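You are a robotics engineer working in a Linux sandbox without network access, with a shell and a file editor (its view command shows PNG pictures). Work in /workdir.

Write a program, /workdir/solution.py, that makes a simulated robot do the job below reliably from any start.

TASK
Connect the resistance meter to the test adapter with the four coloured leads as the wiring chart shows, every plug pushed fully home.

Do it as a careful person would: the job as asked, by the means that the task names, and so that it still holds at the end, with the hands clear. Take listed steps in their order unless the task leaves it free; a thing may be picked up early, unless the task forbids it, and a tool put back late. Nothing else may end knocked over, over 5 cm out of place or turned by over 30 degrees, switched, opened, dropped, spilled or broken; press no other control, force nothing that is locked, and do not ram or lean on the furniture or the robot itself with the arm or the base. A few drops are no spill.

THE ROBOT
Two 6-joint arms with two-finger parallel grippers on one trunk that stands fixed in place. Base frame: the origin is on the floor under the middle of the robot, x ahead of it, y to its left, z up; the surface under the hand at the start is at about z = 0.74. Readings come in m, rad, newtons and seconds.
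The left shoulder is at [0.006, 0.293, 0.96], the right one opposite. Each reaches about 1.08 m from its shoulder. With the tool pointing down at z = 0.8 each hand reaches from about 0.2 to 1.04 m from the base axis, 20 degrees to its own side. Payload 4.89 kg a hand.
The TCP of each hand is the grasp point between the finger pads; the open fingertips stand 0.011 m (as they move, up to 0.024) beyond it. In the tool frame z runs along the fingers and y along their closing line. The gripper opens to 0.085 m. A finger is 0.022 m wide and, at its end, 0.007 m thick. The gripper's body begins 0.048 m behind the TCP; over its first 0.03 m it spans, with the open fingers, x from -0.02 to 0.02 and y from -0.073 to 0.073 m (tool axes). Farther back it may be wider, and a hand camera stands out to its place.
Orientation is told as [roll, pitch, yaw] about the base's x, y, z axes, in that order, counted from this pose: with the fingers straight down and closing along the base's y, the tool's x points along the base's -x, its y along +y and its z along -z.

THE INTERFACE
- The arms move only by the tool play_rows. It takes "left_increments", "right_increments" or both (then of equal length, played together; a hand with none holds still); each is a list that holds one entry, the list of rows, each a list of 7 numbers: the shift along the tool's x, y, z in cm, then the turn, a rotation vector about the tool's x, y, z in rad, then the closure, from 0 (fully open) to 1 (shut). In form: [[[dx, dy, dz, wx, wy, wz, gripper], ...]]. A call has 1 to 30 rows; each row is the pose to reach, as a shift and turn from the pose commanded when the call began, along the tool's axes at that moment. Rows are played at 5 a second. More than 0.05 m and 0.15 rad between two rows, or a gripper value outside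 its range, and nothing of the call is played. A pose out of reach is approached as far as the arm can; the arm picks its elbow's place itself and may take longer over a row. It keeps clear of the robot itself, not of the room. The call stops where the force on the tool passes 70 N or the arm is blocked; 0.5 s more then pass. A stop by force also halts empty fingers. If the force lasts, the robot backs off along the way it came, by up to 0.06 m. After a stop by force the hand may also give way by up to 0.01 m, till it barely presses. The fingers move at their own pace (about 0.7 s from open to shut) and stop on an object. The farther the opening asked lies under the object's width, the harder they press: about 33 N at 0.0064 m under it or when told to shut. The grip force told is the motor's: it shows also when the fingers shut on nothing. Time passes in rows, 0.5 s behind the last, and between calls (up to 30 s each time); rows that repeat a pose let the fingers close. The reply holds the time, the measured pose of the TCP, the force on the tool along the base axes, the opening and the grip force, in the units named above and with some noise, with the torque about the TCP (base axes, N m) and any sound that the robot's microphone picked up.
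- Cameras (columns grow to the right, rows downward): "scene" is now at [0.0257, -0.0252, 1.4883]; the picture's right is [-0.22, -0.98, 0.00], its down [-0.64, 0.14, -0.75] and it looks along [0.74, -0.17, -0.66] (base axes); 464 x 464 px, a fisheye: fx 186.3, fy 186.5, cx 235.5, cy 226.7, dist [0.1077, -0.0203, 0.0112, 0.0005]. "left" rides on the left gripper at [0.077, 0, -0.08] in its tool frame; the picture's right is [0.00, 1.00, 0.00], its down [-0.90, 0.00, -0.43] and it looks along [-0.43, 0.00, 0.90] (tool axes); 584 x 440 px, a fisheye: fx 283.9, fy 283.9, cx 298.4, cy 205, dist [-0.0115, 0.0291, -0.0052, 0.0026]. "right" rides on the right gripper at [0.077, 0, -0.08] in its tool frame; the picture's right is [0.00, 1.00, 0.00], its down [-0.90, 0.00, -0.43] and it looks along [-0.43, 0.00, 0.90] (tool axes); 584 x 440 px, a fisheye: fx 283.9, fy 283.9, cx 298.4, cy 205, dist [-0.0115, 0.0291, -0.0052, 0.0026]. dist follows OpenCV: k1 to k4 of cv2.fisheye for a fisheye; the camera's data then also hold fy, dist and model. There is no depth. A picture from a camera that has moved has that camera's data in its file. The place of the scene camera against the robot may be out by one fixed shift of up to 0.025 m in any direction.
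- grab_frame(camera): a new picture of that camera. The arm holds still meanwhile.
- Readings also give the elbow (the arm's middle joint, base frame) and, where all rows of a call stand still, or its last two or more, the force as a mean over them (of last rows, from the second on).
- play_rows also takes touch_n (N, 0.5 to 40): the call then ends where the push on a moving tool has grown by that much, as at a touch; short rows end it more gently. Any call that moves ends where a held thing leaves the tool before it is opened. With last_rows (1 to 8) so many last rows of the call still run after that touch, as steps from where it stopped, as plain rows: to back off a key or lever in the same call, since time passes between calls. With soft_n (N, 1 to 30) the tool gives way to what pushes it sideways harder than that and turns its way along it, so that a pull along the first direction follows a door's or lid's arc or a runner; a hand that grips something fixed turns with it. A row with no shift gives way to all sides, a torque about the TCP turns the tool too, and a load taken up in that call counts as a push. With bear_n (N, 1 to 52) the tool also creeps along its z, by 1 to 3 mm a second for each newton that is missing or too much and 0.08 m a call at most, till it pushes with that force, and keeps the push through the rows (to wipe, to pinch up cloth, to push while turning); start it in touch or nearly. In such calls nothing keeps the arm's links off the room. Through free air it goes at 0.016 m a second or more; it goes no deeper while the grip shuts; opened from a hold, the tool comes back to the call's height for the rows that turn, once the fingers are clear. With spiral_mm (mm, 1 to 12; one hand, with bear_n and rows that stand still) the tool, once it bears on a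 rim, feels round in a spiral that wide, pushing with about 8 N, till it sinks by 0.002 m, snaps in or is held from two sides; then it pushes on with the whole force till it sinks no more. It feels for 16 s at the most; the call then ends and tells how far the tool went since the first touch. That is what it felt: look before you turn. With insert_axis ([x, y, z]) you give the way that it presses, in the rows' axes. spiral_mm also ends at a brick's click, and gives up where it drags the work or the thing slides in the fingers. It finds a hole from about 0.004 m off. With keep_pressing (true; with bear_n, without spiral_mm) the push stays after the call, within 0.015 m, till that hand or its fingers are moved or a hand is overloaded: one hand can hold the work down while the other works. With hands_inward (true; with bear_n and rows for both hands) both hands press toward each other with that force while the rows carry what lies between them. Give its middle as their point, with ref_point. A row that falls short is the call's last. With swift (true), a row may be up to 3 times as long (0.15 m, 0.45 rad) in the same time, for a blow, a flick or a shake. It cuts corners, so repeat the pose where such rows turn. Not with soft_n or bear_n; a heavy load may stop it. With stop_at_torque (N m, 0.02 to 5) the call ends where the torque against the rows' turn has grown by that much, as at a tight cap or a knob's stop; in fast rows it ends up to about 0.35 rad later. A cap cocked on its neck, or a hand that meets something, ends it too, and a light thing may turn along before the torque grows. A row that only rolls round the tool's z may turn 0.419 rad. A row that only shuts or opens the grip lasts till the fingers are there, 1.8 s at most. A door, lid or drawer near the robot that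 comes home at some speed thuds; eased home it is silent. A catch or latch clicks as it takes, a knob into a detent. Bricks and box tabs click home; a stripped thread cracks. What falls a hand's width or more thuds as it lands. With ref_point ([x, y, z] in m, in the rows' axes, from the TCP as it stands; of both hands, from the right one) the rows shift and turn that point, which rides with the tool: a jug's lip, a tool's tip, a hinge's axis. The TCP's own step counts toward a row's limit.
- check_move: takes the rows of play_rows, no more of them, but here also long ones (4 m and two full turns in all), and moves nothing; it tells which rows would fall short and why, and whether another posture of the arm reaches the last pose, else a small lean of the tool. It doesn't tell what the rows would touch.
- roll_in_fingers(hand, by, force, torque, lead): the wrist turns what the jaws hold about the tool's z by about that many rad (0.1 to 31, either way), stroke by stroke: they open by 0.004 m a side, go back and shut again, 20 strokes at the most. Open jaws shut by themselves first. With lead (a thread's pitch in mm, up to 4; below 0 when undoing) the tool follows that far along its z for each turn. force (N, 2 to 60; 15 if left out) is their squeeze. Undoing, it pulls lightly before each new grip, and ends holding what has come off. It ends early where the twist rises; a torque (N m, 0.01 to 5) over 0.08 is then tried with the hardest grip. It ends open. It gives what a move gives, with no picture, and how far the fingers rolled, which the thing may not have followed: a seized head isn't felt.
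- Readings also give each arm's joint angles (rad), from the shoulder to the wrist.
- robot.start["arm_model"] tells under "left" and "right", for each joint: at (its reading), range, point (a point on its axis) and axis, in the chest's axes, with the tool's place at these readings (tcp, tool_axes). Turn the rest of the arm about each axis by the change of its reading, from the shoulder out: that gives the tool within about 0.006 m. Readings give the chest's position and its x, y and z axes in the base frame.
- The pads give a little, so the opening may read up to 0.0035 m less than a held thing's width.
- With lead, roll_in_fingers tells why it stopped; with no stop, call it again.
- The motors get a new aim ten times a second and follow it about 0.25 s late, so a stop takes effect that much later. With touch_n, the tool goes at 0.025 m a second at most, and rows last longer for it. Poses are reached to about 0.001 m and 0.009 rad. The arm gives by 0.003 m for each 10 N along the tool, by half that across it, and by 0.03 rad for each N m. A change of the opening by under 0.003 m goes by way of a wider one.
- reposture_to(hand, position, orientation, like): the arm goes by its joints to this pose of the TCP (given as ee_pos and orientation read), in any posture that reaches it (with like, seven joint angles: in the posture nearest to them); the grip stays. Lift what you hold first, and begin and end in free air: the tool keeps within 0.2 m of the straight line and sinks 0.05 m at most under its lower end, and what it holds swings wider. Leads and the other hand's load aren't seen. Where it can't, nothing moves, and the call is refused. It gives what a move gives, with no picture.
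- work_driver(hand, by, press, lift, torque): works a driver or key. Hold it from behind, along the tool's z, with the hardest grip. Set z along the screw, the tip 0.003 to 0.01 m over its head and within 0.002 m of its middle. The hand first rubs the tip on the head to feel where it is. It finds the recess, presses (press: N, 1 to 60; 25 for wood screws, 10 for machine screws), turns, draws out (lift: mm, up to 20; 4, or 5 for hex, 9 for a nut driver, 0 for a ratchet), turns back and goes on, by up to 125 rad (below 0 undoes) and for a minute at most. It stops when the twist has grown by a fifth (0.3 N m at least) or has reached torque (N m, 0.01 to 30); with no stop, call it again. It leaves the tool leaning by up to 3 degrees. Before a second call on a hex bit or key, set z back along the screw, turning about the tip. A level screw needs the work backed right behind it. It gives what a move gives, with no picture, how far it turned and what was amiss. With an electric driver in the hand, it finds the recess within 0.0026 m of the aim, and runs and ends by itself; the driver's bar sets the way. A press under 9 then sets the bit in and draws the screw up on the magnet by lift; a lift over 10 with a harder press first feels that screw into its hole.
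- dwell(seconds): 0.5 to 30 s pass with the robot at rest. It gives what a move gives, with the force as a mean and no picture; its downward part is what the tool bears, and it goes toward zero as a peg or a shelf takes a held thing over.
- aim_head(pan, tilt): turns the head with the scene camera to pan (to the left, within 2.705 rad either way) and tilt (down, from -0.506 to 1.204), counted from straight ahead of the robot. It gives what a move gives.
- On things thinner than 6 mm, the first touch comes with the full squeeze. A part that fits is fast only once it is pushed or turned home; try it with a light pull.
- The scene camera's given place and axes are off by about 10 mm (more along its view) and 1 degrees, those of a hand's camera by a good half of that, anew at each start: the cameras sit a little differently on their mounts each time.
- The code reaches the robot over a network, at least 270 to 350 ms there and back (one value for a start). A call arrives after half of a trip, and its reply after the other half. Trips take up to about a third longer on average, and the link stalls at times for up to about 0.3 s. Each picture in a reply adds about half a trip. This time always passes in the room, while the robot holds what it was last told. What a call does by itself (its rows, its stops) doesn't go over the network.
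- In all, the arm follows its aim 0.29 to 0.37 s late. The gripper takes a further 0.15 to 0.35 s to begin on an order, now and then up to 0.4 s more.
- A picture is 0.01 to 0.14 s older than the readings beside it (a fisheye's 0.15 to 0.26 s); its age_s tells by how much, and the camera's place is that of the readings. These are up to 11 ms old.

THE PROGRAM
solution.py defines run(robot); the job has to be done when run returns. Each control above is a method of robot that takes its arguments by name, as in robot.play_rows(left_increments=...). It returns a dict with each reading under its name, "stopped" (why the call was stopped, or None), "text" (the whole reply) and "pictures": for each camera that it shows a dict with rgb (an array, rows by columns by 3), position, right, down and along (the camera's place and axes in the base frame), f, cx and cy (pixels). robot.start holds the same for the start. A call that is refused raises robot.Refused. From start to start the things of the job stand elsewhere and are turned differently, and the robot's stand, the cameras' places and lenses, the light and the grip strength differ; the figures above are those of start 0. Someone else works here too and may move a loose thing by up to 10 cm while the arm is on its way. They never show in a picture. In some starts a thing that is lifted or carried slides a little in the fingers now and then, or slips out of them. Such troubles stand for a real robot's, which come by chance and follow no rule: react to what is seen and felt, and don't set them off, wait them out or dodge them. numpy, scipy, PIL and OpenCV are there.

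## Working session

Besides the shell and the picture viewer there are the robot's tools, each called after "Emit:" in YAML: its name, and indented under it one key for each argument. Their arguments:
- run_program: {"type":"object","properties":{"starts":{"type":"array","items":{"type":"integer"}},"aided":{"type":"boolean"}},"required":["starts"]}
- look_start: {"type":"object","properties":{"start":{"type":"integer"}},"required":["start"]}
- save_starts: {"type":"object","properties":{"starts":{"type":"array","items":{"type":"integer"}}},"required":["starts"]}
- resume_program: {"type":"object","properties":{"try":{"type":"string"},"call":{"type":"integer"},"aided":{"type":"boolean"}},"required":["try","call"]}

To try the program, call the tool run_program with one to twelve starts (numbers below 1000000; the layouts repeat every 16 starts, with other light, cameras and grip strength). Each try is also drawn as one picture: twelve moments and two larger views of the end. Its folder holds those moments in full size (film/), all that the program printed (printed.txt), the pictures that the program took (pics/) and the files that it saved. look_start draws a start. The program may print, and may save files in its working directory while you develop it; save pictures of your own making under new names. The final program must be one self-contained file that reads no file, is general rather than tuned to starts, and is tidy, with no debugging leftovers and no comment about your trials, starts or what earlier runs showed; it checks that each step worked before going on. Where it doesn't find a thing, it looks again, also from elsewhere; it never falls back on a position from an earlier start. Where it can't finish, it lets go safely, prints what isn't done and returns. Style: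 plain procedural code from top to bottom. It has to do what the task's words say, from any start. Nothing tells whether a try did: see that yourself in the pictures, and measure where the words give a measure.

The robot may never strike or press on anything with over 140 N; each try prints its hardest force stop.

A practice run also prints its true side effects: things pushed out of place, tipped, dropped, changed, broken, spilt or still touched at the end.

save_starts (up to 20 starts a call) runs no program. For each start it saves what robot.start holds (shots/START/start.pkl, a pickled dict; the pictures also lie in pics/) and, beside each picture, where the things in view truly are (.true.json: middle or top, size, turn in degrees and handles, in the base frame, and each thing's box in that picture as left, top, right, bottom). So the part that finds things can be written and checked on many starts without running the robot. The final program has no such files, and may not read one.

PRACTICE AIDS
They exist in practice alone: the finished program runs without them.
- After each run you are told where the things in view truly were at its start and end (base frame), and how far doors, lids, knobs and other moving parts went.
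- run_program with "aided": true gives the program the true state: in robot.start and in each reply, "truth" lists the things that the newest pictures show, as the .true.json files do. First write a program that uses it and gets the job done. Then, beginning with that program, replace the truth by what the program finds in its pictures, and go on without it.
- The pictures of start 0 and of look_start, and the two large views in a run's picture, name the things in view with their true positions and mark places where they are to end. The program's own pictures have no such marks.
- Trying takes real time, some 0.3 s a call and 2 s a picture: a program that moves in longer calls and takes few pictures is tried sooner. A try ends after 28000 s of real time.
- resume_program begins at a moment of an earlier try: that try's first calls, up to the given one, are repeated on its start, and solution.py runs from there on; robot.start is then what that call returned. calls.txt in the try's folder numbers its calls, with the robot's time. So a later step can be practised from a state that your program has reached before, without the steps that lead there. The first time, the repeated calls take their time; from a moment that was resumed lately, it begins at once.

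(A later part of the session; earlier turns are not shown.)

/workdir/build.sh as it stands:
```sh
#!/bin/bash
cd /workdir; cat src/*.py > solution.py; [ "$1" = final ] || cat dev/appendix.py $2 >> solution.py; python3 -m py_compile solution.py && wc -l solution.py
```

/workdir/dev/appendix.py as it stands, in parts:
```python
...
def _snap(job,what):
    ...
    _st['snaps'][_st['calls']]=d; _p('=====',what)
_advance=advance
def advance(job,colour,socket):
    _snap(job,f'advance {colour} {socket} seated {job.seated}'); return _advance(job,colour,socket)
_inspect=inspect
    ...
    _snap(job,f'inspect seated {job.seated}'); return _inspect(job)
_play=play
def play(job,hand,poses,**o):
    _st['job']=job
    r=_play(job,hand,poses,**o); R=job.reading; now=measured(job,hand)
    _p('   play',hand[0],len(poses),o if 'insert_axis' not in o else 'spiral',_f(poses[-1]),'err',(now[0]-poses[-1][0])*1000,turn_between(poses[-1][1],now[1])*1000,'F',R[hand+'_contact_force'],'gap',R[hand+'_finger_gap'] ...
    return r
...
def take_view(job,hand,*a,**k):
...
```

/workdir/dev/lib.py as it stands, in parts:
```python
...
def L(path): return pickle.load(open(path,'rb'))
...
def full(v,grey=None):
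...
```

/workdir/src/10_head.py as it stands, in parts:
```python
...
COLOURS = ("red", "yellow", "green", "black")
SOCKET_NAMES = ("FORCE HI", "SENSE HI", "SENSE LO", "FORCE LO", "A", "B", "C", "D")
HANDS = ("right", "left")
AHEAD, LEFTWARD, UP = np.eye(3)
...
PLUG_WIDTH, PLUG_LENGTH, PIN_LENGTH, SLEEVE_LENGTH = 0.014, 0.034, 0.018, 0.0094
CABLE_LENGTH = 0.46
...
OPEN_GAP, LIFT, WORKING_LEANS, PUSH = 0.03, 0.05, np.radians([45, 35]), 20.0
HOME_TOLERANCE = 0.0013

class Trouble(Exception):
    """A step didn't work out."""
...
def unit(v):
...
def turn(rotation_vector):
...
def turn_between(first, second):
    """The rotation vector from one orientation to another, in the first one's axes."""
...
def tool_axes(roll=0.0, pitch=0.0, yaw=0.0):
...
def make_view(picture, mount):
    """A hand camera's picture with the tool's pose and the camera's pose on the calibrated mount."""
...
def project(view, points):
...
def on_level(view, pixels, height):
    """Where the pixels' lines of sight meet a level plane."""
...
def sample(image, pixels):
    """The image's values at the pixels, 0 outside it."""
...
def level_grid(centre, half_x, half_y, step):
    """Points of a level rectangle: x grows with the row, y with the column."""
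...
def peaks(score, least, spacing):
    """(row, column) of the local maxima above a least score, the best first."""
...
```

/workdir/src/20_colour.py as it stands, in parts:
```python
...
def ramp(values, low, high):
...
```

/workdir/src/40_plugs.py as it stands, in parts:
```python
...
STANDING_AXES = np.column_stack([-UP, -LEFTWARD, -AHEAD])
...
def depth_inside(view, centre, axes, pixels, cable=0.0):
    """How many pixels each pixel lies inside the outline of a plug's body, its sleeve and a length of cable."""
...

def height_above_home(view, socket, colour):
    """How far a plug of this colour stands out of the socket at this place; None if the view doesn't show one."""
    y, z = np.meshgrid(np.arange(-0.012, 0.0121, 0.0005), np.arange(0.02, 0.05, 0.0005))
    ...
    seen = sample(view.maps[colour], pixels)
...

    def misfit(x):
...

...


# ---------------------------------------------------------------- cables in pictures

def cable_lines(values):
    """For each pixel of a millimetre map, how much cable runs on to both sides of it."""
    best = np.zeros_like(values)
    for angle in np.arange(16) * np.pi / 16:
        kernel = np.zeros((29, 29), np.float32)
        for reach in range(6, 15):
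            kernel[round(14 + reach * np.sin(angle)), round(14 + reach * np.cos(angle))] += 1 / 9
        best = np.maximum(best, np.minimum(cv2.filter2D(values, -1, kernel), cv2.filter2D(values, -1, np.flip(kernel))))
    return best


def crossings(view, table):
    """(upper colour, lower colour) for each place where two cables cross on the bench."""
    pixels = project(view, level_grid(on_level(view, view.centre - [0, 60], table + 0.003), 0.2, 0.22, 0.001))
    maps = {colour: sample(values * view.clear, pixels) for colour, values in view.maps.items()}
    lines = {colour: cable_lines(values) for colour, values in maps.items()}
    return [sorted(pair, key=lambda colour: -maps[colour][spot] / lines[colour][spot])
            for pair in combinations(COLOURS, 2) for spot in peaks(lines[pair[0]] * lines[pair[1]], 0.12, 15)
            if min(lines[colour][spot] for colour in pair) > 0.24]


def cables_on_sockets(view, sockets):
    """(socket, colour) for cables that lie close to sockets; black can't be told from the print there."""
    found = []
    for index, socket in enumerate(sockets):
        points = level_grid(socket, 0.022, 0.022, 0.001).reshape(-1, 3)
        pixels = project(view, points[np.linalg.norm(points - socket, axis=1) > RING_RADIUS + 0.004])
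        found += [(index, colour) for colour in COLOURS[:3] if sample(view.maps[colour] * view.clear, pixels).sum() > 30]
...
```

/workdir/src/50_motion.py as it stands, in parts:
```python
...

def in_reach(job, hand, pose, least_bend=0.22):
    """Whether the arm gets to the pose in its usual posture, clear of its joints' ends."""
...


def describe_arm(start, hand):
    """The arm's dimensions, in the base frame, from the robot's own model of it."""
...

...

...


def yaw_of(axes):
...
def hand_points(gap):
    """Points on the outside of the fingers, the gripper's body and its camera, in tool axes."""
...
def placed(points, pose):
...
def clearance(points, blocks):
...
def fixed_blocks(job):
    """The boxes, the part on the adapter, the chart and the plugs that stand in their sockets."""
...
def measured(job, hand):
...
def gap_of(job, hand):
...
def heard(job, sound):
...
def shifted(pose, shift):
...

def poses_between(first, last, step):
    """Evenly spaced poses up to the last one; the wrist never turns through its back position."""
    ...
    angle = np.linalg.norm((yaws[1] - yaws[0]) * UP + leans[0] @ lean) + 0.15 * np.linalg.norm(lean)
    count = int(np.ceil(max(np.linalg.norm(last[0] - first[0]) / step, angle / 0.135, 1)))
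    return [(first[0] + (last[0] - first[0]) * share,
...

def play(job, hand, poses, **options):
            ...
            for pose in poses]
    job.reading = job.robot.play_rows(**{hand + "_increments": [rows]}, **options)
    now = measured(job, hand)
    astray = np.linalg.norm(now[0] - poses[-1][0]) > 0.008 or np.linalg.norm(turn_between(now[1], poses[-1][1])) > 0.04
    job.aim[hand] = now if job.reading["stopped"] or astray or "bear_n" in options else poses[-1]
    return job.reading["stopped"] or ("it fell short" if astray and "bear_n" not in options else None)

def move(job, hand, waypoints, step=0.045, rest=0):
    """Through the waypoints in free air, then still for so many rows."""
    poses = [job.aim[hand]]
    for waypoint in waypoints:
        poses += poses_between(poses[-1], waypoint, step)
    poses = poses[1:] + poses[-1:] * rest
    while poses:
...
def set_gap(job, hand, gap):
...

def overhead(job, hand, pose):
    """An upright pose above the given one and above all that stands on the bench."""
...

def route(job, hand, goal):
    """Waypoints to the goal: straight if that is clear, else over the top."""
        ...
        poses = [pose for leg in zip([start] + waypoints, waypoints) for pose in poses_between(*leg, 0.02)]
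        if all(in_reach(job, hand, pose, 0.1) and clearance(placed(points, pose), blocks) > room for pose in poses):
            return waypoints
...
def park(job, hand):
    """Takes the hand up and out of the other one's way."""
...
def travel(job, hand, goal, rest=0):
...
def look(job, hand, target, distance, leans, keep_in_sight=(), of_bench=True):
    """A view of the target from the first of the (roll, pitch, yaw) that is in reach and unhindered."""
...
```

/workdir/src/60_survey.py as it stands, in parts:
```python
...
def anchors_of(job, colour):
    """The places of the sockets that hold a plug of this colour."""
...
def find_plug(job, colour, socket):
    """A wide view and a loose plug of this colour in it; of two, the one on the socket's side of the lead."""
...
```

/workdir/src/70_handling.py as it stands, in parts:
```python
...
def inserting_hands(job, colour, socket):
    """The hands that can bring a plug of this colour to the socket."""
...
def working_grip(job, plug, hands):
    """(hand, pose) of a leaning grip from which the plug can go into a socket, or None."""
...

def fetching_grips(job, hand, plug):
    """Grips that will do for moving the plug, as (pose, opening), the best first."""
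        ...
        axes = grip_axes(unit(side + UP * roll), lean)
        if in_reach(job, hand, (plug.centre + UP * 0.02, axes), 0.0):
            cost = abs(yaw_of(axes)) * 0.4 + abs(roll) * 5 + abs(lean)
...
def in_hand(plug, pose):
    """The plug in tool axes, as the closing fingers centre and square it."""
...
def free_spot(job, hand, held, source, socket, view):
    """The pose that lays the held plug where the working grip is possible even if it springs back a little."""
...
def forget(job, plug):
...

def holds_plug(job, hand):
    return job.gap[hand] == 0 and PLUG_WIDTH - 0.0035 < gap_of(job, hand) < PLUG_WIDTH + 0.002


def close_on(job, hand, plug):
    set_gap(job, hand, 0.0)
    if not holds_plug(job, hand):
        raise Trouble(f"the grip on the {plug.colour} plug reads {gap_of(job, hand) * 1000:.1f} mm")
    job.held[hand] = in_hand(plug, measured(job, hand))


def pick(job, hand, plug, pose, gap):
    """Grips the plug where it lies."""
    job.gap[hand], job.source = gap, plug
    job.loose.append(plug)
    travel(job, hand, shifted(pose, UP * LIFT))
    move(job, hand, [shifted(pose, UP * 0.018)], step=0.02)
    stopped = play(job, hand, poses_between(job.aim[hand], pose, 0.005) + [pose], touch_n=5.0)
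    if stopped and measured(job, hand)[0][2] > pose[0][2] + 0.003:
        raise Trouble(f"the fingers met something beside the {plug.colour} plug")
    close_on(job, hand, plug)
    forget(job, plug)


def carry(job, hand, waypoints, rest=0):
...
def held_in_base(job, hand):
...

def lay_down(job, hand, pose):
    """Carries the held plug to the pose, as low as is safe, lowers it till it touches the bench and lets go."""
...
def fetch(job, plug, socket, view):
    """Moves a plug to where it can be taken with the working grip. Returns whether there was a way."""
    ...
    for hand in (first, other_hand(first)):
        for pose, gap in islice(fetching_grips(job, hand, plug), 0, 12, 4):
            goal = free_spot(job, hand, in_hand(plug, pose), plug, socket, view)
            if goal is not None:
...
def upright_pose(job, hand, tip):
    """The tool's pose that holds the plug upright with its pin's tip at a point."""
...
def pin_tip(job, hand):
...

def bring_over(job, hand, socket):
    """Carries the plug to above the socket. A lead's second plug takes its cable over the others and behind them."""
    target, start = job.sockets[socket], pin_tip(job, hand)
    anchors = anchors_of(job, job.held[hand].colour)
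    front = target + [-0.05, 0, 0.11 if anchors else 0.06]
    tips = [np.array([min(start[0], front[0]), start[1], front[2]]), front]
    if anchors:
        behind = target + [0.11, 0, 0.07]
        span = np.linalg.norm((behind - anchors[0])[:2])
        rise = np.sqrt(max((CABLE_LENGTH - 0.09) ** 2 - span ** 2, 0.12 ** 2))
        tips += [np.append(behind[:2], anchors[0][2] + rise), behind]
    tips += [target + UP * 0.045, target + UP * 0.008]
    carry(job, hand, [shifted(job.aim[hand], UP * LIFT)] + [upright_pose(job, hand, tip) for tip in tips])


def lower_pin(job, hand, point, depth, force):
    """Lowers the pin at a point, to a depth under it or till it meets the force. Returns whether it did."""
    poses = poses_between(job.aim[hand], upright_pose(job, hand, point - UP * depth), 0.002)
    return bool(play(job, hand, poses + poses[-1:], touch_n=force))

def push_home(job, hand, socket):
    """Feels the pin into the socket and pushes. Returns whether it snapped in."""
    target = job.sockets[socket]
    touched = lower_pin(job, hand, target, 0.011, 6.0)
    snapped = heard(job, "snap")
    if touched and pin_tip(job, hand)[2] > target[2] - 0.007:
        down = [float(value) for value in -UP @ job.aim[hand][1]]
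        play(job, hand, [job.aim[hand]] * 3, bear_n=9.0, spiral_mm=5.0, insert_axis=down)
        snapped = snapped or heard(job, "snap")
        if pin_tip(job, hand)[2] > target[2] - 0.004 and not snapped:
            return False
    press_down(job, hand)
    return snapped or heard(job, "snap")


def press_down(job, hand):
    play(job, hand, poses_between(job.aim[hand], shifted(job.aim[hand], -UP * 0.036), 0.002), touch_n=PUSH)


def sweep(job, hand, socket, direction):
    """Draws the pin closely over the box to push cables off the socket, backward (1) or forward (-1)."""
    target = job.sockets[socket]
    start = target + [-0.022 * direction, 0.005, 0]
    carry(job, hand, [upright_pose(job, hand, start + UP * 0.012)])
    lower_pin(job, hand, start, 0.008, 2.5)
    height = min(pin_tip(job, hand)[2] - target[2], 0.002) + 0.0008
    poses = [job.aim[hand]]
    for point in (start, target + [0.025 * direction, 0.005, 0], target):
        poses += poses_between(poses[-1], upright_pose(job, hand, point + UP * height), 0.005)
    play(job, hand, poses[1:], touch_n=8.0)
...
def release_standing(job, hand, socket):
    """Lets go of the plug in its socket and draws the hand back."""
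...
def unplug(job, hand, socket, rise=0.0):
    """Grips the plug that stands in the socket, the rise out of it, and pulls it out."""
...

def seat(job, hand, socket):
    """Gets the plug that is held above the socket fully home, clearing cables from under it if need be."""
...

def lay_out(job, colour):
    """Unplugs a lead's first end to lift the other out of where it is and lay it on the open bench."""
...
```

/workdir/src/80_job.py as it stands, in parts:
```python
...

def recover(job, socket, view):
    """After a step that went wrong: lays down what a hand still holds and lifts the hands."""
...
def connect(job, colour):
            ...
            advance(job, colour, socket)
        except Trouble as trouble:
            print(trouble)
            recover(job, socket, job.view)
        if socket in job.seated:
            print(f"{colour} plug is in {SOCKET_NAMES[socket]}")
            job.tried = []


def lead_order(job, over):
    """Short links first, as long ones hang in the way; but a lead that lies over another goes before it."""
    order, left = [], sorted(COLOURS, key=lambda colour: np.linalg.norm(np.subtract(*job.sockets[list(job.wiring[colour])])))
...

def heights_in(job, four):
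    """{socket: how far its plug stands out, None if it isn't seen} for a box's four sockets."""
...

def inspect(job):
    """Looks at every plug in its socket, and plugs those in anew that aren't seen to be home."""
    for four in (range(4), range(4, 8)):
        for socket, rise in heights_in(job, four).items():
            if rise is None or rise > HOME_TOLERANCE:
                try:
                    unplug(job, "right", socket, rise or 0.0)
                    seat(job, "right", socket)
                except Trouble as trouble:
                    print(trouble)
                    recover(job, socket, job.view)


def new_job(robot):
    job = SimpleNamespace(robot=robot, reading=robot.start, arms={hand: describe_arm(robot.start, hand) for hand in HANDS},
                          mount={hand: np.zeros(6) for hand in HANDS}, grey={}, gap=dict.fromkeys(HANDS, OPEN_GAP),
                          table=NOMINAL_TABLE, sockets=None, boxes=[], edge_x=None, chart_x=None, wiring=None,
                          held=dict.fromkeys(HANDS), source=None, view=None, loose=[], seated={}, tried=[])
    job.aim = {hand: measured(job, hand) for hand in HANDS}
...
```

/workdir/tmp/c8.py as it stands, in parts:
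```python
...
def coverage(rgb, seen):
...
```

View /workdir/tmp/o.png

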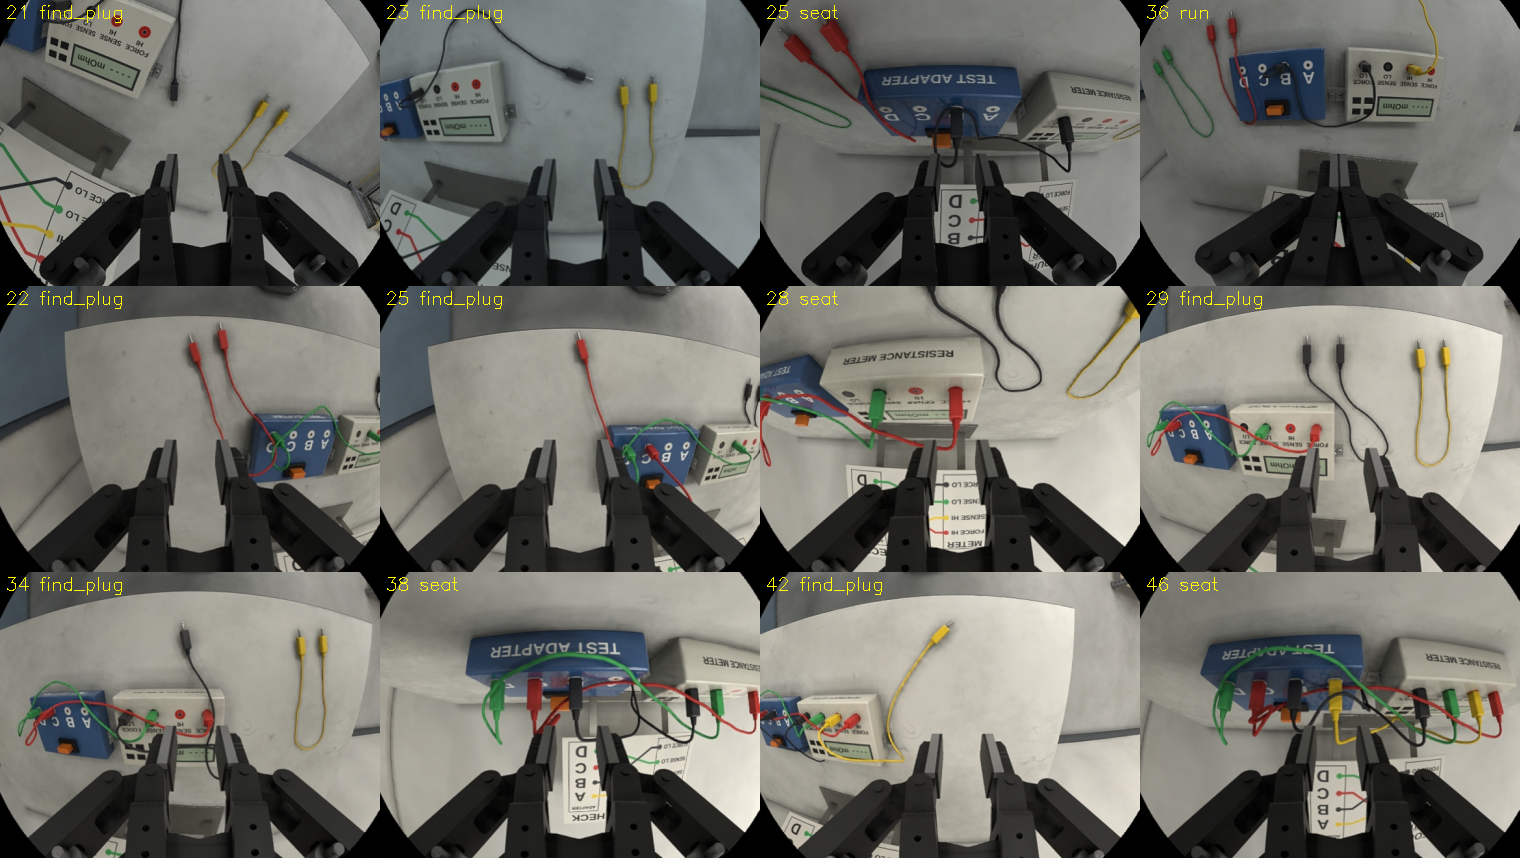

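```bash
cd /workdir && cp -r src tmp/src_v2 && python3 - <<'EOF'
def edit(path,*pairs):
    s=open(path).read()
    for p in pairs:
        if len(p)==2:
            assert s.count(p[0])==1,(path,p[0],s.count(p[0])); s=s.replace(p[0],p[1])
        else:
            a=s.index(p[0]); b=s.index(p[1],a) if p[1] else len(s); s=s[:a]+p[2]+s[b:]
    open(path,'w').write(s)
open('dev/ed.py','w').write('''def edit(path,*pairs):
    path='/workdir/'+path
    s=open(path).read()
    for p in pairs:
        if len(p)==2:
            assert s.count(p[0])==1,(path,p[0],s.count(p[0])); s=s.replace(p[0],p[1])
        else:
            a=s.index(p[0]); b=s.index(p[1],a) if p[1] else len(s); s=s[:a]+p[2]+s[b:]
    open(path,'w').write(s)
''')
edit('src/10_head.py',("HOME_TOLERANCE = 0.0013","HOME_TOLERANCE = 0.0015"))
edit('src/40_plugs.py',("def height_above_home","# ---------------------------------------------------------------- cables in",'''def coverage(rgb, rough):
    """A rough mask with its edge refined, by unmixing the colours just inside and just outside it."""
    mask, disc = (rough > 0.5).astype(np.float32), cv2.getStructuringElement(cv2.MORPH_ELLIPSE, (7, 7))
    inner, outer = [cv2.GaussianBlur(rgb * core[..., None], (0, 0), 2.5) / (cv2.GaussianBlur(core, (0, 0), 2.5)[..., None] + 1e-6)
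                    for core in (cv2.erode(mask, disc), cv2.erode(1 - mask, disc))]
    share = ((rgb - outer) * (inner - outer)).sum(axis=2) / (((inner - outer) ** 2).sum(axis=2) + 1)
    return np.where(cv2.dilate(mask, disc) > cv2.erode(mask, disc), np.clip(share, 0, 1), mask)


def height_above_home(view, socket, colour):
    """How far a plug of this colour stands out of the socket at this place; infinite if the view doesn't show one."""
    side = unit(np.cross(UP, socket - view.eye))
    across, up = np.meshgrid(np.arange(-0.013, 0.0131, 0.0005), np.arange(0.024, 0.052, 0.0005))
    grid = project(view, socket + across[..., None] * side + up[..., None] * UP)
    seen = coverage(sample(view.rgb, grid), sample(view.maps[colour], grid)).ravel()
    others = np.max([sample(view.maps[other], grid) for other in COLOURS[:3] if other != colour], axis=0)
    weight = 1 - cv2.dilate(others, np.ones((5, 5), np.uint8)).ravel()

    def misfit(x):
        rise, aside, spin = (x - 10) * [0.001, 0.001, 0.2]
        centre = socket + side * aside + UP * (PLUG_LENGTH / 2 + rise)
        depth = depth_inside(view, centre, turn(UP * spin) @ STANDING_AXES, grid.reshape(-1, 2), 0.004)
        return weight * (ramp(depth, -1.4, 1.4) - seen)

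    fit = min((least_squares(misfit, [10 + rise, 10, 10 + spin], diff_step=0.005, bounds=([6, 7, 0], [24, 13, 20]),
                             loss="soft_l1", f_scale=0.2) for rise, spin in ((0, 0), (4, 0), (1, 3))), key=lambda fit: fit.cost)
    return (fit.x[0] - 10) * 0.001 if weight.mean() > 0.6 and fit.cost < 0.03 * len(seen) else np.inf


'''),
("def cable_lines","def cables_on_sockets",'''def cable_lines(values):
    """For 16 directions and each pixel of a millimetre map, how much cable runs on to both sides of it."""
    lines = []
    for angle in np.arange(16) * np.pi / 16:
        kernel = np.zeros((29, 29), np.float32)
        for reach in range(6, 15):
            kernel[round(14 + reach * np.sin(angle)), round(14 + reach * np.cos(angle))] += 1 / 9
        lines.append(np.minimum(cv2.filter2D(values, -1, kernel), cv2.filter2D(values, -1, np.flip(kernel))))
    return np.array(lines)


def crossings(view, table):
    """(upper colour, lower colour) for each place where two cables cross on the bench."""
    pixels = project(view, level_grid(on_level(view, view.centre - [0, 60], table + 0.003), 0.2, 0.22, 0.001))
    maps = {colour: sample(values * view.clear, pixels) for colour, values in view.maps.items()}
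    lines = {colour: cable_lines(values) for colour, values in maps.items()}
    runs = {colour: (along.max(axis=0), along.argmax(axis=0)) for colour, along in lines.items()}
    found = []
    for pair in combinations(COLOURS, 2):
        (first, first_way), (second, second_way) = runs[pair[0]], runs[pair[1]]
        crossed = (np.minimum(first, second) > 0.24) & (np.abs((first_way - second_way + 8) % 16 - 8) > 1)
        found += [sorted(pair, key=lambda colour: -maps[colour][spot] / runs[colour][0][spot])
                  for spot in peaks(first * second * crossed, 0.12, 15)]
    return found


'''))
edit('src/50_motion.py',
("def describe_arm",'''def within_reach(job, hand, pose):
    """The pose, drawn toward the arm's base as far as it takes to reach it."""
    inward = unit((job.arms[hand].point[0] - pose[0]) * [1, 1, 0])
    drawn = (shifted(pose, inward * distance) for distance in np.arange(0, 0.3, 0.01))
    return next((option for option in drawn if in_reach(job, hand, option, 0.2)), pose)


def describe_arm'''),
("def in_reach(job, hand, pose, least_bend=0.22)","def in_reach(job, hand, pose, least_bend=0.28)"),
('''    job.reading = job.robot.play_rows(**{hand + "_increments": [rows]}, **options)
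''','''    try:
        job.reading = job.robot.play_rows(**{hand + "_increments": [rows]}, **options)
    except job.robot.Refused as refusal:
        raise Trouble(f"a move of the {hand} hand was refused: {refusal}") from refusal
'''),
("> 0.008 or np.linalg.norm(turn_between(now[1], poses[-1][1])) > 0.04","> 0.018 or np.linalg.norm(turn_between(now[1], poses[-1][1])) > 0.07"),
('''    for waypoint in waypoints:
        poses += poses_between(poses[-1], waypoint, step)
''','''    for leg in zip(poses + waypoints, waypoints):
        for pose in poses_between(*leg, step):
            poses += poses_between(poses[-1], within_reach(job, hand, pose), 0.048, 0.145)
'''),
("def poses_between(first, last, step):","def poses_between(first, last, step, turn_step=0.135):"),
("angle / 0.135, 1)","angle / turn_step, 1)"),
("def overhead","def route",'''def make_good(job, hand, pose):
    """Aims beyond the pose by as much as the arm has stayed short of it."""
    error = pose[0] - measured(job, hand)[0]
    if np.linalg.norm(error) > 0.002:
        play(job, hand, [shifted(job.aim[hand], 0.8 * error)] * 2, touch_n=5.0)


def overhead(job, hand, pose):
    """An upright pose above the given one and above all that stands on the bench."""
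    return within_reach(job, hand, (np.append(pose[0][:2], max(pose[0][2], job.table + 0.21)), tool_axes(yaw=yaw_of(pose[1]))))


'''),
("in_reach(job, hand, pose, 0.1) and clearance(placed(points, pose), blocks) > room","in_reach(job, hand, pose, 0.2) and clearance(placed(points, pose), blocks) > room"),
)
edit('src/70_handling.py',
("def holds_plug","def pick",'''def holds_plug(job, hand):
    """Whether the fingers are shut on a plug, across its flats or its corners."""
    return job.gap[hand] == 0 and PLUG_WIDTH - 0.0035 < gap_of(job, hand) < PLUG_WIDTH * np.sqrt(2) + 0.001


def close_on(job, hand, plug):
    set_gap(job, hand, 0.0)
    cable_caught = PLUG_WIDTH + 0.0015 < gap_of(job, hand) < PLUG_WIDTH + 0.004
    if cable_caught or not holds_plug(job, hand):
        raise Trouble(f"the grip on the {plug.colour} plug reads {gap_of(job, hand) * 1000:.1f} mm")
    job.held[hand] = in_hand(plug, measured(job, hand))


'''),
('''beside the {plug.colour} plug")
''','''beside the {plug.colour} plug")
    if not stopped:
        make_good(job, hand, pose)
'''),
("def lay_down","def fetch",'''def let_go(job, hand, depth):
    """Lowers the held plug by the depth, or till it touches something, and lets go of it."""
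    poses = poses_between(job.aim[hand], shifted(job.aim[hand], -UP * depth), max(0.004, depth / 28))
    play(job, hand, poses, touch_n=2.5)
    laid = held_in_base(job, hand)
    job.loose.insert(0, laid)
    job.tried.append(laid.centre)
    job.held[hand] = None
    set_gap(job, hand, OPEN_GAP)
    move(job, hand, [shifted(job.aim[hand], UP * LIFT)], step=0.025)


def lay_down(job, hand, pose):
    """Carries the held plug to the pose, as low as is safe, and leaves it there."""
    points = hand_points(PLUG_WIDTH)[::3]
    for height in job.table + np.array([0.06, 0.09, 0.13, 0.17]):
        ends = [(np.append(end[0][:2], max(end[0][2] + 0.02, height)), end[1]) for end in (job.aim[hand], pose)]
        path = [within_reach(job, hand, between) for between in poses_between(*ends, 0.02)]
        if all(clearance(placed(points, between), fixed_blocks(job)) > 0.025 for between in path):
            break
    carry(job, hand, ends + [shifted(pose, UP * 0.014)])
    let_go(job, hand, 0.015)


'''),
("def bring_over","def lower_pin",'''def bring_over(job, hand, socket):
    """Carries the plug to above the socket. A second plug lays its cable behind the empty sockets that it spans."""
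    target, start = job.sockets[socket], pin_tip(job, hand)
    colour = job.held[hand].colour
    anchors = anchors_of(job, colour)
    front = target + [-0.05, 0, 0.09 if anchors else 0.06]
    tips = [np.array([min(start[0], front[0]), start[1], front[2]]), front]
    first, last = job.wiring[colour]
    if anchors and any(between not in job.seated for between in range(first + 1, last)):
        behind = target + [0.11, 0, 0.07]
        span = np.linalg.norm((behind - anchors[0])[:2])
        rise = np.sqrt(max((CABLE_LENGTH - 0.12) ** 2 - span ** 2, 0.09 ** 2))
        tips += [np.append(behind[:2], anchors[0][2] + rise), behind]
    tips += [target + UP * 0.045, target + UP * 0.008]
    carry(job, hand, [shifted(job.aim[hand], UP * LIFT)] + [upright_pose(job, hand, tip) for tip in tips])


'''),
("def push_home","def press_down",'''def push_home(job, hand, socket):
    """Lowers the pin into the socket and pushes, feeling for it if it misses or jams. Returns whether it snapped in."""
    target = job.sockets[socket]
    if not lower_pin(job, hand, target, 0.011, 6.0):
        snapped = heard(job, "snap")
        press_down(job, hand)
        if snapped or heard(job, "snap"):
            return True
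    down = [float(value) for value in -UP @ job.aim[hand][1]]
    play(job, hand, [job.aim[hand]] * 3, bear_n=PUSH + 2, spiral_mm=6.0, insert_axis=down)
    snapped = heard(job, "snap")
    if snapped or pin_tip(job, hand)[2] < target[2] - 0.005:
        press_down(job, hand)
    return snapped or heard(job, "snap")


'''),
("def sweep","    lower_pin(job, hand, start",'''def sweep(job, hand, socket, direction):
    """Comes in anew and draws the pin over the box to push cables off the socket, backward (1) or forward (-1)."""
    target = job.sockets[socket]
    start, end = target + [-0.022 * direction, 0.005, 0], target + [0.04 if direction > 0 else -0.027, 0.005, 0]
    approach = [[-0.09, 0, 0.08], [-0.09, 0, 0.012]] if direction > 0 else [[0.09, 0, 0.08], [0.04, 0, 0.03]]
    tips = [target + UP * 0.08] + [target + shift for shift in approach] + [start + UP * 0.012]
    carry(job, hand, [upright_pose(job, hand, tip) for tip in tips])
'''),
("    for point in (start, target + [0.025 * direction, 0.005, 0], target):","    for point in (start, end, target):"),
("upright_pose(job, hand, point + UP * height), 0.005)","upright_pose(job, hand, point + UP * height), 0.0055)"),
("def seat","def lay_out",'''def rise_of(job, hand, socket, view):
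    """How far the plug stands out of its socket: by the view, and by two from the sides if that leaves doubt."""
    place, rises = job.sockets[socket], [np.inf]
    for yaw in (None, 0.35, -0.35):
        if yaw is not None:
            view = look(job, hand, place + UP * PLUG_LENGTH, 0.19, [(0, -1.0, yaw), (0, -0.85, yaw)], of_bench=False)
        if view is not None:
            rises.append(height_above_home(view, place, job.seated[socket]))
        if rises[-1] < HOME_TOLERANCE:
            break
    return min(rises)


def seat(job, hand, socket):
    """Gets the plug that is held above the socket fully home, clearing cables from under it if need be."""
    colour = job.held[hand].colour
    for direction in (0, 1, -1):
        if direction:
            sweep(job, hand, socket, direction)
        if push_home(job, hand, socket):
            release_standing(job, hand, socket)
            rise = rise_of(job, hand, socket, take_view(job, hand, False))
            if rise < HOME_TOLERANCE or rise == np.inf:
                return
            unplug(job, hand, socket, rise)
        else:
            carry(job, hand, [shifted(job.aim[hand], UP * 0.025)])
    raise Trouble(f"the {colour} plug doesn't go home in {SOCKET_NAMES[socket]}")


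'''),
)
edit('src/80_job.py',
("def recover","def lead_order",'''def recover(job, socket):
    """After a step that went wrong: lays down what a hand still holds and lifts the hands."""
    for hand in HANDS:
        try:
            if job.held[hand] is not None and holds_plug(job, hand):
                carry(job, hand, [shifted(job.aim[hand], UP * LIFT)])
                goal = free_spot(job, hand, job.held[hand], job.source, socket, job.view)
                if goal is not None:
                    lay_down(job, hand, goal)
        except Trouble as trouble:
            print(trouble)
        if job.held[hand] is not None and holds_plug(job, hand):
            let_go(job, hand, job.aim[hand][0][2] - job.table)
        if job.held[hand] is not None:
            job.loose.insert(0, held_in_base(job, hand))
            job.held[hand] = None
        if job.gap[hand] == 0:
            set_gap(job, hand, OPEN_GAP)
        if job.aim[hand][0][2] < job.table + 0.1:
            move(job, hand, [shifted(job.aim[hand], UP * LIFT)], step=0.025)


def advance(job, colour, socket):
    """Finds a loose plug and plugs it in, or else moves it to where it can be taken for that."""
    for job.view, plug in islice(find_plug(job, colour, socket), 2):
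        forget(job, plug)
        grip = working_grip(job, plug, inserting_hands(job, colour, socket))
        if grip is not None and misses_at(job, plug) < 2:
            pick(job, grip[0], plug, grip[1], OPEN_GAP)
            bring_over(job, grip[0], socket)
            seat(job, grip[0], socket)
            return
        if fetch(job, plug, socket, job.view):
            return
        job.loose.append(plug)
    if not anchors_of(job, colour):
        raise Trouble(f"no loose {colour} plug was found that can be gripped")
    lay_out(job, colour)


def connect(job, colour):
    """Plugs in both ends of a lead, first at the box that it lies nearer to."""
    for _ in range(12):
        places = [plug.centre for plug in job.loose if plug.colour == colour] or job.sockets
        empty = [socket for socket in job.wiring[colour] if socket not in job.seated]
        if not empty:
            return
        socket = min(empty, key=lambda index: np.linalg.norm(job.sockets[index] - np.mean(places, axis=0)))
        try:
            advance(job, colour, socket)
        except Trouble as trouble:
            print(trouble)
            recover(job, socket)
        if socket in job.seated:
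            print(f"{colour} plug is in {SOCKET_NAMES[socket]}")
            job.tried, job.missed = [], []


'''),
("def heights_in","def new_job",'''def inspect(job):
    """Looks at every plug in its socket, and plugs those in anew that aren't seen to be home."""
    for four in (range(4), range(4, 8)):
        middle = job.sockets[four].mean(axis=0) + UP * PLUG_LENGTH
        view = look(job, "right", middle, 0.2, [(0, -1.0, 0), (0, -0.85, 0)], of_bench=False)
        for socket in set(four) & set(job.seated):
            try:
                rise = rise_of(job, "right", socket, view)
                if rise > HOME_TOLERANCE + 0.0005:
                    unplug(job, "right", socket, rise if rise < np.inf else 0.0)
                    seat(job, "right", socket)
            except Trouble as trouble:
                print(trouble)
                recover(job, socket)


'''),
("seated={}, tried=[])","seated={}, tried=[], missed=[])"),
('''    except Trouble as trouble:
        print(trouble)
    for hand in HANDS:
        park(job, hand)
''','''    except Trouble as trouble:
        print(trouble)
    for hand in HANDS:
        try:
            if job.held[hand] is not None:
                let_go(job, hand, job.aim[hand][0][2] - job.table)
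            park(job, hand)
        except Trouble as trouble:
            print(trouble)
'''))
edit('src/70_handling.py',
('''    job.loose.append(plug)
    travel(job, hand, shifted(pose, UP * LIFT))''','''    job.loose.append(plug)
    job.missed.append(plug.centre)
    travel(job, hand, shifted(pose, UP * LIFT))'''),
('''    close_on(job, hand, plug)
    forget(job, plug)
''','''    close_on(job, hand, plug)
    job.missed.pop()
    forget(job, plug)
'''),
("def holds_plug",'''def misses_at(job, plug):
    """How many grips have failed where the plug lies."""
    return sum(np.linalg.norm(place - plug.centre) < 0.012 for place in job.missed)


def holds_plug'''),
('''        for pose, gap in islice(fetching_grips(job, hand, plug), 0, 12, 4):
''','''        grips = list(islice(fetching_grips(job, hand, plug), 12 + 5 * misses_at(job, plug)))
        for pose, gap in grips[min(5 * misses_at(job, plug), len(grips) - 1)::4]:
'''),
("if in_reach(job, hand, (plug.centre + UP * 0.02, axes), 0.0):","if in_reach(job, hand, (plug.centre + UP * 0.02, axes), 0.0):"),
)
edit('dev/appendix.py',
('''    _snap(job,f'advance {colour}''','''    if job.reading['t']-_st.setdefault('t0',job.reading['t'])>_LIMIT: raise RuntimeError('dev time limit')
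    _snap(job,f'advance {colour}'''),
("_advance=advance","_LIMIT=900\n_advance=advance"),
("_play=play",'''_push=push_home
def push_home(job,hand,socket):
    if 'truth' in job.robot.start: take_view(job,hand,False)
    return _push(job,hand,socket)
_play=play'''),
("if l.startswith(('heard','the right tool','the left tool'))] or '')","if l.startswith(('heard','the right tool','the left tool')) or (r and not R['stopped'] and ': [' not in l and len(l)>30)] or '')"),
("R['stopped'] or '',","(R['stopped'] or '').split(';')[0].replace('the force on the tool changed by as much as was asked','touch').replace('stopped in ',''),"),
)
EOF
./build.sh; cat > tmp/c9.py <<'EOF'
exec(open('/workdir/dev/lib.py').read())
H=[]
for run,d,s,r in L('/workdir/tmp/home.pkl'):
    pic=dict(d['pic']); pic['rgb']=cv2.imdecode(pic['png'],1)[:,:,::-1].copy(); v=full(make_view(pic,d['mount']),d['grey'])
    H.append((d['who'][0] in ('seat','plug_in'),d['seated'][s],height_above_home(v,d['sockets'][s],d['seated'][s])*1000,r))
for w in (True,False):
    for c in COLOURS: print(w,c,' '.join(f"{x:.1f}"+(f"[{r}]" if r else '') for a,b,x,r in H if a==w and b==c))
for run in ('008_start0','008_start1','008_start2','008_start9'):
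    for d in L('/workdir/runs/'+run+'/views.pkl'):
        if d['who'][0]=='survey':
            pic=dict(d['pic']); pic['rgb']=cv2.imdecode(pic['png'],1)[:,:,::-1].copy(); v=full(make_view(pic,d['mount']),d['grey'])
            if d['n']>=14: print(run,d['n'],crossings(v,0.74))
EOF
python3 tmp/c9.py
```

```text
1521 solution.py
True red 0.1 -0.1 0.4 0.9 0.2 -0.2 -0.1 0.3 0.9 1.5[1] 0.1 0.5 0.8 0.2 0.5 0.6
True yellow 0.5 0.4 0.5 3.4[3] 0.8 0.8 0.5 0.8 0.7 0.8 0.4 0.4 0.3
True green 0.5 -0.0 0.4 1.8 0.4 2.5[2] 0.3 0.3 0.9 0.6 0.2 -0.2 1.0
True black 0.4 0.0 0.1 -0.0 -0.1 -0.1 3.9[3] 3.1[2]
False red 0.2 1.3 0.2 1.3 1.1 1.1 1.3 0.7 1.3
False yellow 0.6 0.6 0.3 0.2 0.9 -0.1 1.5 1.2 0.3 0.4 0.1 0.8
False green 0.5 0.8 0.7 0.7 0.7 -0.1 1.8 1.3 -0.0 1.9 0.5 0.2 0.3 0.0 0.1
False black -0.0 1.3 -0.0 1.6 0.3 inf inf 0.3 inf inf 0.0
008_start0 14 []
008_start0 15 []
008_start1 14 [['green', 'red'], ['green', 'red'], ['green', 'red'], ['red', 'green'], ['red', 'black'], ['red', 'black']]
008_start1 15 []
008_start2 14 []
008_start2 15 []
008_start9 14 []
008_start9 15 []
```

Emit:
run_program:
  starts: [0,2,9,10,12,15]
  aided: true

```text
start 0: the program ran to its end; ended at 919 s after 401 calls; force stops 0; side effects: none; picture: runs/009_start0/film.png
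truly, at the start (base frame, m): red lead middle [0.876, -0.497, 0.742]; red plug middle [0.72, -0.504, 0.747], turned -60.0 degrees; red plug middle [0.749, -0.554, 0.747], turned -60.0 degrees; yellow lead middle [0.97, 0.261, 0.743]; yellow plug middle [0.819, 0.271, 0.747], turned -83.0 degrees; yellow plug middle [0.826, 0.213, 0.747], turned -83.0 degrees; green lead middle [0.927, -0.669, 0.743]; green plug middle [0.786, -0.615, 0.747], turned -100.0 degrees; green plug middle [0.776, -0.672, 0.747], turned -100.0 degrees; black lead middle [0.867, 0.025, 0.743]; black plug middle [0.771, 0.02, 0.747], turned -127.0 degrees; black plug middle [0.737, -0.027, 0.747], turned -127.0 degrees
truly, at the end (base frame, m): red lead middle [0.844, -0.209, 0.849]; red plug middle [0.805, -0.049, 0.809], turned -180.0 degrees; red plug middle [0.805, -0.367, 0.799], turned -90.0 degrees; yellow lead middle [0.778, -0.169, 0.805]; yellow plug middle [0.805, -0.093, 0.809], turned -90.0 degrees; yellow plug middle [0.805, -0.279, 0.799], turned -89.0 degrees; green lead middle [0.879, -0.289, 0.82]; green plug middle [0.805, -0.137, 0.809], turned -90.0 degrees; green plug middle [0.805, -0.411, 0.799], turned -90.0 degrees; black lead middle [0.777, -0.234, 0.794]; black plug middle [0.805, -0.181, 0.809], turned 90.0 degrees; black plug middle [0.805, -0.323, 0.799], turned -90.0 degrees
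black plug is in FORCE LO
black plug is in B
yellow plug is in SENSE HI
yellow plug is in A
green plug is in D
green plug is in SENSE LO
red plug is in C
red plug is in FORCE HI
the plug slipped out of the fingers
black plug is in FORCE LO
all eight plugs are home

start 2: the program ran to its end; ended at 639 s after 263 calls; force stops 0; side effects: none; picture: runs/009_start2/film.png
truly, at the start (base frame, m): red lead middle [0.809, -0.524, 0.742]; red plug middle [0.66, -0.486, 0.747], turned -63.0 degrees; red plug middle [0.687, -0.537, 0.747], turned -63.0 degrees; yellow lead middle [0.807, 0.115, 0.743]; yellow plug middle [0.657, 0.135, 0.747], turned -86.0 degrees; yellow plug middle [0.661, 0.077, 0.747], turned -86.0 degrees; green lead middle [0.791, -0.667, 0.743]; green plug middle [0.642, -0.637, 0.747], turned -90.0 degrees; green plug middle [0.642, -0.695, 0.747], turned -90.0 degrees; black lead middle [0.848, -0.015, 0.743]; black plug middle [0.728, -0.046, 0.747], turned -91.0 degrees; black plug middle [0.728, -0.104, 0.747], turned -91.0 degrees
truly, at the end (base frame, m): red lead middle [0.796, -0.282, 0.843]; red plug middle [0.805, -0.099, 0.809], turned -92.0 degrees; red plug middle [0.805, -0.417, 0.799], turned -90.0 degrees; yellow lead middle [0.807, -0.221, 0.818]; yellow plug middle [0.805, -0.143, 0.809], turned -89.0 degrees; yellow plug middle [0.805, -0.329, 0.799], turned -1.0 degrees; green lead middle [0.833, -0.332, 0.816]; green plug middle [0.805, -0.187, 0.809], turned 179.0 degrees; green plug middle [0.805, -0.461, 0.799], turned -90.0 degrees; black lead middle [0.762, -0.252, 0.798]; black plug middle [0.805, -0.231, 0.809], turned -90.0 degrees; black plug middle [0.805, -0.373, 0.799],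 turned -40.0 degrees
black plug is in FORCE LO
black plug is in B
yellow plug is in SENSE HI
yellow plug is in A
green plug is in D
green plug is in SENSE LO
red plug is in C
the red plug doesn't go home in FORCE HI
red plug is in FORCE HI
all eight plugs are home

start 9: the program ran to its end; ended at 626 s after 266 calls; force stops 0; side effects: none; picture: runs/009_start9/film.png
truly, at the start (base frame, m): red lead middle [0.839, -0.493, 0.768]; red plug middle [0.706, -0.494, 0.747], turned -87.0 degrees; red plug middle [0.709, -0.552, 0.747], turned -87.0 degrees; yellow lead middle [0.983, 0.202, 0.743]; yellow plug middle [0.831, 0.209, 0.747], turned -82.0 degrees; yellow plug middle [0.84, 0.152, 0.747], turned -82.0 degrees; green lead middle [0.879, -0.673, 0.743]; green plug middle [0.733, -0.714, 0.747], turned -63.0 degrees; green plug middle [0.759, -0.766, 0.747], turned -63.0 degrees; black lead middle [0.968, 0.096, 0.743]; black plug middle [0.818, 0.073, 0.747], turned -70.0 degrees; black plug middle [0.837, 0.018, 0.747], turned -70.0 degrees
truly, at the end (base frame, m): red lead middle [0.807, -0.275, 0.835]; red plug middle [0.805, -0.099, 0.809], turned -91.0 degrees; red plug middle [0.805, -0.417, 0.799], turned -90.0 degrees; yellow lead middle [0.773, -0.225, 0.803]; yellow plug middle [0.805, -0.143, 0.809], turned -89.0 degrees; yellow plug middle [0.805, -0.329, 0.799], turned -89.0 degrees; green lead middle [0.849, -0.322, 0.836]; green plug middle [0.805, -0.187, 0.809], turned 179.0 degrees; green plug middle [0.805, -0.461, 0.799], turned -91.0 degrees; black lead middle [0.775, -0.305, 0.802]; black plug middle [0.805, -0.231, 0.809], turned -89.0 degrees; black plug middle [0.805, -0.373, 0.799],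 turned -89.0 degrees
black plug is in FORCE LO
black plug is in B
yellow plug is in SENSE HI
yellow plug is in A
red plug is in C
red plug is in FORCE HI
green plug is in D
green plug is in SENSE LO
all eight plugs are home

start 10: the program ran to its end; ended at 586 s after 258 calls; force stops 0; side effects: none; picture: runs/009_start10/film.png
truly, at the start (base frame, m): red lead middle [0.772, -0.364, 0.762]; red plug middle [0.706, -0.465, 0.747], turned -53.0 degrees; red plug middle [0.741, -0.512, 0.747], turned -53.0 degrees; yellow lead middle [0.834, 0.128, 0.742]; yellow plug middle [0.697, 0.181, 0.747], turned -108.0 degrees; yellow plug middle [0.679, 0.125, 0.747], turned -108.0 degrees; green lead middle [0.839, -0.661, 0.743]; green plug middle [0.702, -0.596, 0.747], turned -104.0 degrees; green plug middle [0.687, -0.653, 0.747], turned -104.0 degrees; black lead middle [0.941, -0.032, 0.743]; black plug middle [0.821, 0.06, 0.747], turned -116.0 degrees; black plug middle [0.795, 0.008, 0.747], turned -116.0 degrees
truly, at the end (base frame, m): red lead middle [0.828, -0.241, 0.813]; red plug middle [0.805, -0.099, 0.809], turned -90.0 degrees; red plug middle [0.805, -0.417, 0.799], turned -90.0 degrees; yellow lead middle [0.882, -0.227, 0.82]; yellow plug middle [0.805, -0.143, 0.809], turned -90.0 degrees; yellow plug middle [0.805, -0.329, 0.799], turned -90.0 degrees; green lead middle [0.854, -0.322, 0.845]; green plug middle [0.805, -0.187, 0.809], turned 180.0 degrees; green plug middle [0.805, -0.461, 0.799], turned -90.0 degrees; black lead middle [0.857, -0.338, 0.827]; black plug middle [0.805, -0.231, 0.809], turned -90.0 degrees; black plug middle [0.805, -0.373, 0.799], turned 0.0 degrees
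red plug is in C
red plug is in FORCE HI
black plug is in FORCE LO
black plug is in B
yellow plug is in SENSE HI
yellow plug is in A
green plug is in D
green plug is in SENSE LO
all eight plugs are home

start 12: the program ran to its end; ended at 1070 s after 429 calls; force stops 0; side effects: none; picture: runs/009_start12/film.png
truly, at the start (base frame, m): red lead middle [0.841, -0.532, 0.743]; red plug middle [0.722, -0.453, 0.747], turned -65.0 degrees; red plug middle [0.747, -0.506, 0.747], turned -66.0 degrees; yellow lead middle [0.89, 0.112, 0.743]; yellow plug middle [0.757, 0.184, 0.747], turned -108.0 degrees; yellow plug middle [0.739, 0.13, 0.747], turned -105.0 degrees; green lead middle [0.916, -0.702, 0.743]; green plug middle [0.764, -0.699, 0.747], turned -80.0 degrees; green plug middle [0.774, -0.756, 0.747], turned -80.0 degrees; black lead middle [0.871, 0.056, 0.743]; black plug middle [0.732, -0.006, 0.747], turned -54.0 degrees; black plug middle [0.766, -0.053, 0.747], turned -58.0 degrees
truly, at the end (base frame, m): red lead middle [0.801, -0.276, 0.814]; red plug middle [0.805, -0.099, 0.809], turned -91.0 degrees; red plug middle [0.805, -0.417, 0.799], turned -91.0 degrees; yellow lead middle [0.762, -0.047, 0.765]; yellow plug middle [0.796, 0.09, 0.747], turned -14.0 degrees; yellow plug middle [0.73, 0.076, 0.747], turned 45.0 degrees; green lead middle [0.916, -0.702, 0.743]; green plug middle [0.764, -0.699, 0.747], turned -80.0 degrees; green plug middle [0.774, -0.756, 0.747], turned -80.0 degrees; black lead middle [0.794, -0.154, 0.806]; black plug middle [0.735, -0.279, 0.747], turned 173.0 degrees; black plug middle [0.805, -0.231, 0.809], turned 90.0 degrees
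red plug is in C
red plug is in FORCE HI
the black plug doesn't go home in FORCE LO
no loose black plug was found that can be gripped
no loose black plug was found that can be gripped
no loose black plug was found that can be gripped
no loose black plug was found that can be gripped
no loose black plug was found that can be gripped
no loose black plug was found that can be gripped
the black plug doesn't go home in FORCE LO
the grip on the black plug reads 2.5 mm
black plug is in FORCE LO
the yellow plug doesn't go home in SENSE HI
Traceback (most recent call last):
  File "solution.py", line 1513, in run
    try: _run(_Spy(robot))
         ~~~~^^^^^^^^^^^^^
  File "solution.py", line 1413, in run
    connect_all(job, job.order)
    ~~~~~~~~~~~^^^^^^^^^^^^^^^^
  File "solution.py", line 1400, in connect_all
    connect(job, colour)
    ~~~~~~~^^^^^^^^^^^^^
  File "solution.py", line 1353, in connect
    advance(job, colour, socket)
    ~~~~~~~^^^^^^^^^^^^^^^^^^^^^
  File "solution.py", line 1466, in advance
    if job.reading['t']-_st.setdefault('t0',job.reading['t'])>_LIMIT: raise RuntimeError('dev time limit')
                                                                      ^^^^^^^^^^^^^^^^^^^^^^^^^^^^^^^^^^^^
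RuntimeError: dev time limit
CRASH

start 15: the program ran to its end; ended at 984 s after 415 calls; force stops 0; side effects: none; picture: runs/009_start15/film.png
truly, at the start (base frame, m): red lead middle [0.798, -0.605, 0.744]; red plug middle [0.657, -0.556, 0.747], turned -99.0 degrees; red plug middle [0.648, -0.613, 0.747], turned -99.0 degrees; yellow lead middle [0.81, 0.025, 0.743]; yellow plug middle [0.668, 0.08, 0.747], turned -100.0 degrees; yellow plug middle [0.658, 0.023, 0.747], turned -100.0 degrees; green lead middle [0.932, -0.549, 0.743]; green plug middle [0.783, -0.577, 0.747], turned -68.0 degrees; green plug middle [0.805, -0.631, 0.747], turned -68.0 degrees; black lead middle [0.974, 0.106, 0.743]; black plug middle [0.837, 0.041, 0.747], turned -53.0 degrees; black plug middle [0.872, -0.006, 0.747], turned -53.0 degrees
truly, at the end (base frame, m): red lead middle [0.809, -0.296, 0.822]; red plug middle [0.805, -0.099, 0.809], turned 179.0 degrees; red plug middle [0.805, -0.417, 0.799], turned -91.0 degrees; yellow lead middle [0.811, 0.025, 0.743]; yellow plug middle [0.674, 0.079, 0.747], turned -104.0 degrees; yellow plug middle [0.656, 0.023, 0.747], turned -100.0 degrees; green lead middle [0.821, -0.318, 0.809]; green plug middle [0.805, -0.187, 0.809], turned -92.0 degrees; green plug middle [0.805, -0.461, 0.799], turned -90.0 degrees; black lead middle [0.794, -0.346, 0.794]; black plug middle [0.805, -0.231, 0.809], turned -91.0 degrees; black plug middle [0.672, -0.457, 0.749], turned -70.0 degrees
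green plug is in D
green plug is in SENSE LO
red plug is in C
red plug is in FORCE HI
black plug is in FORCE LO
the black plug doesn't go home in B
the black plug doesn't go home in B
the black plug doesn't go home in B
the black plug doesn't go home in B
Traceback (most recent call last):
  File "solution.py", line 1513, in run
    try: _run(_Spy(robot))
         ~~~~^^^^^^^^^^^^^
  File "solution.py", line 1413, in run
    connect_all(job, job.order)
    ~~~~~~~~~~~^^^^^^^^^^^^^^^^
  File "solution.py", line 1400, in connect_all
    connect(job, colour)
    ~~~~~~~^^^^^^^^^^^^^
  File "solution.py", line 1353, in connect
    advance(job, colour, socket)
    ~~~~~~~^^^^^^^^^^^^^^^^^^^^^
  File "solution.py", line 1466, in advance
    if job.reading['t']-_st.setdefault('t0',job.reading['t'])>_LIMIT: raise RuntimeError('dev time limit')
                                                                      ^^^^^^^^^^^^^^^^^^^^^^^^^^^^^^^^^^^^
RuntimeError: dev time limit
CRASH
```

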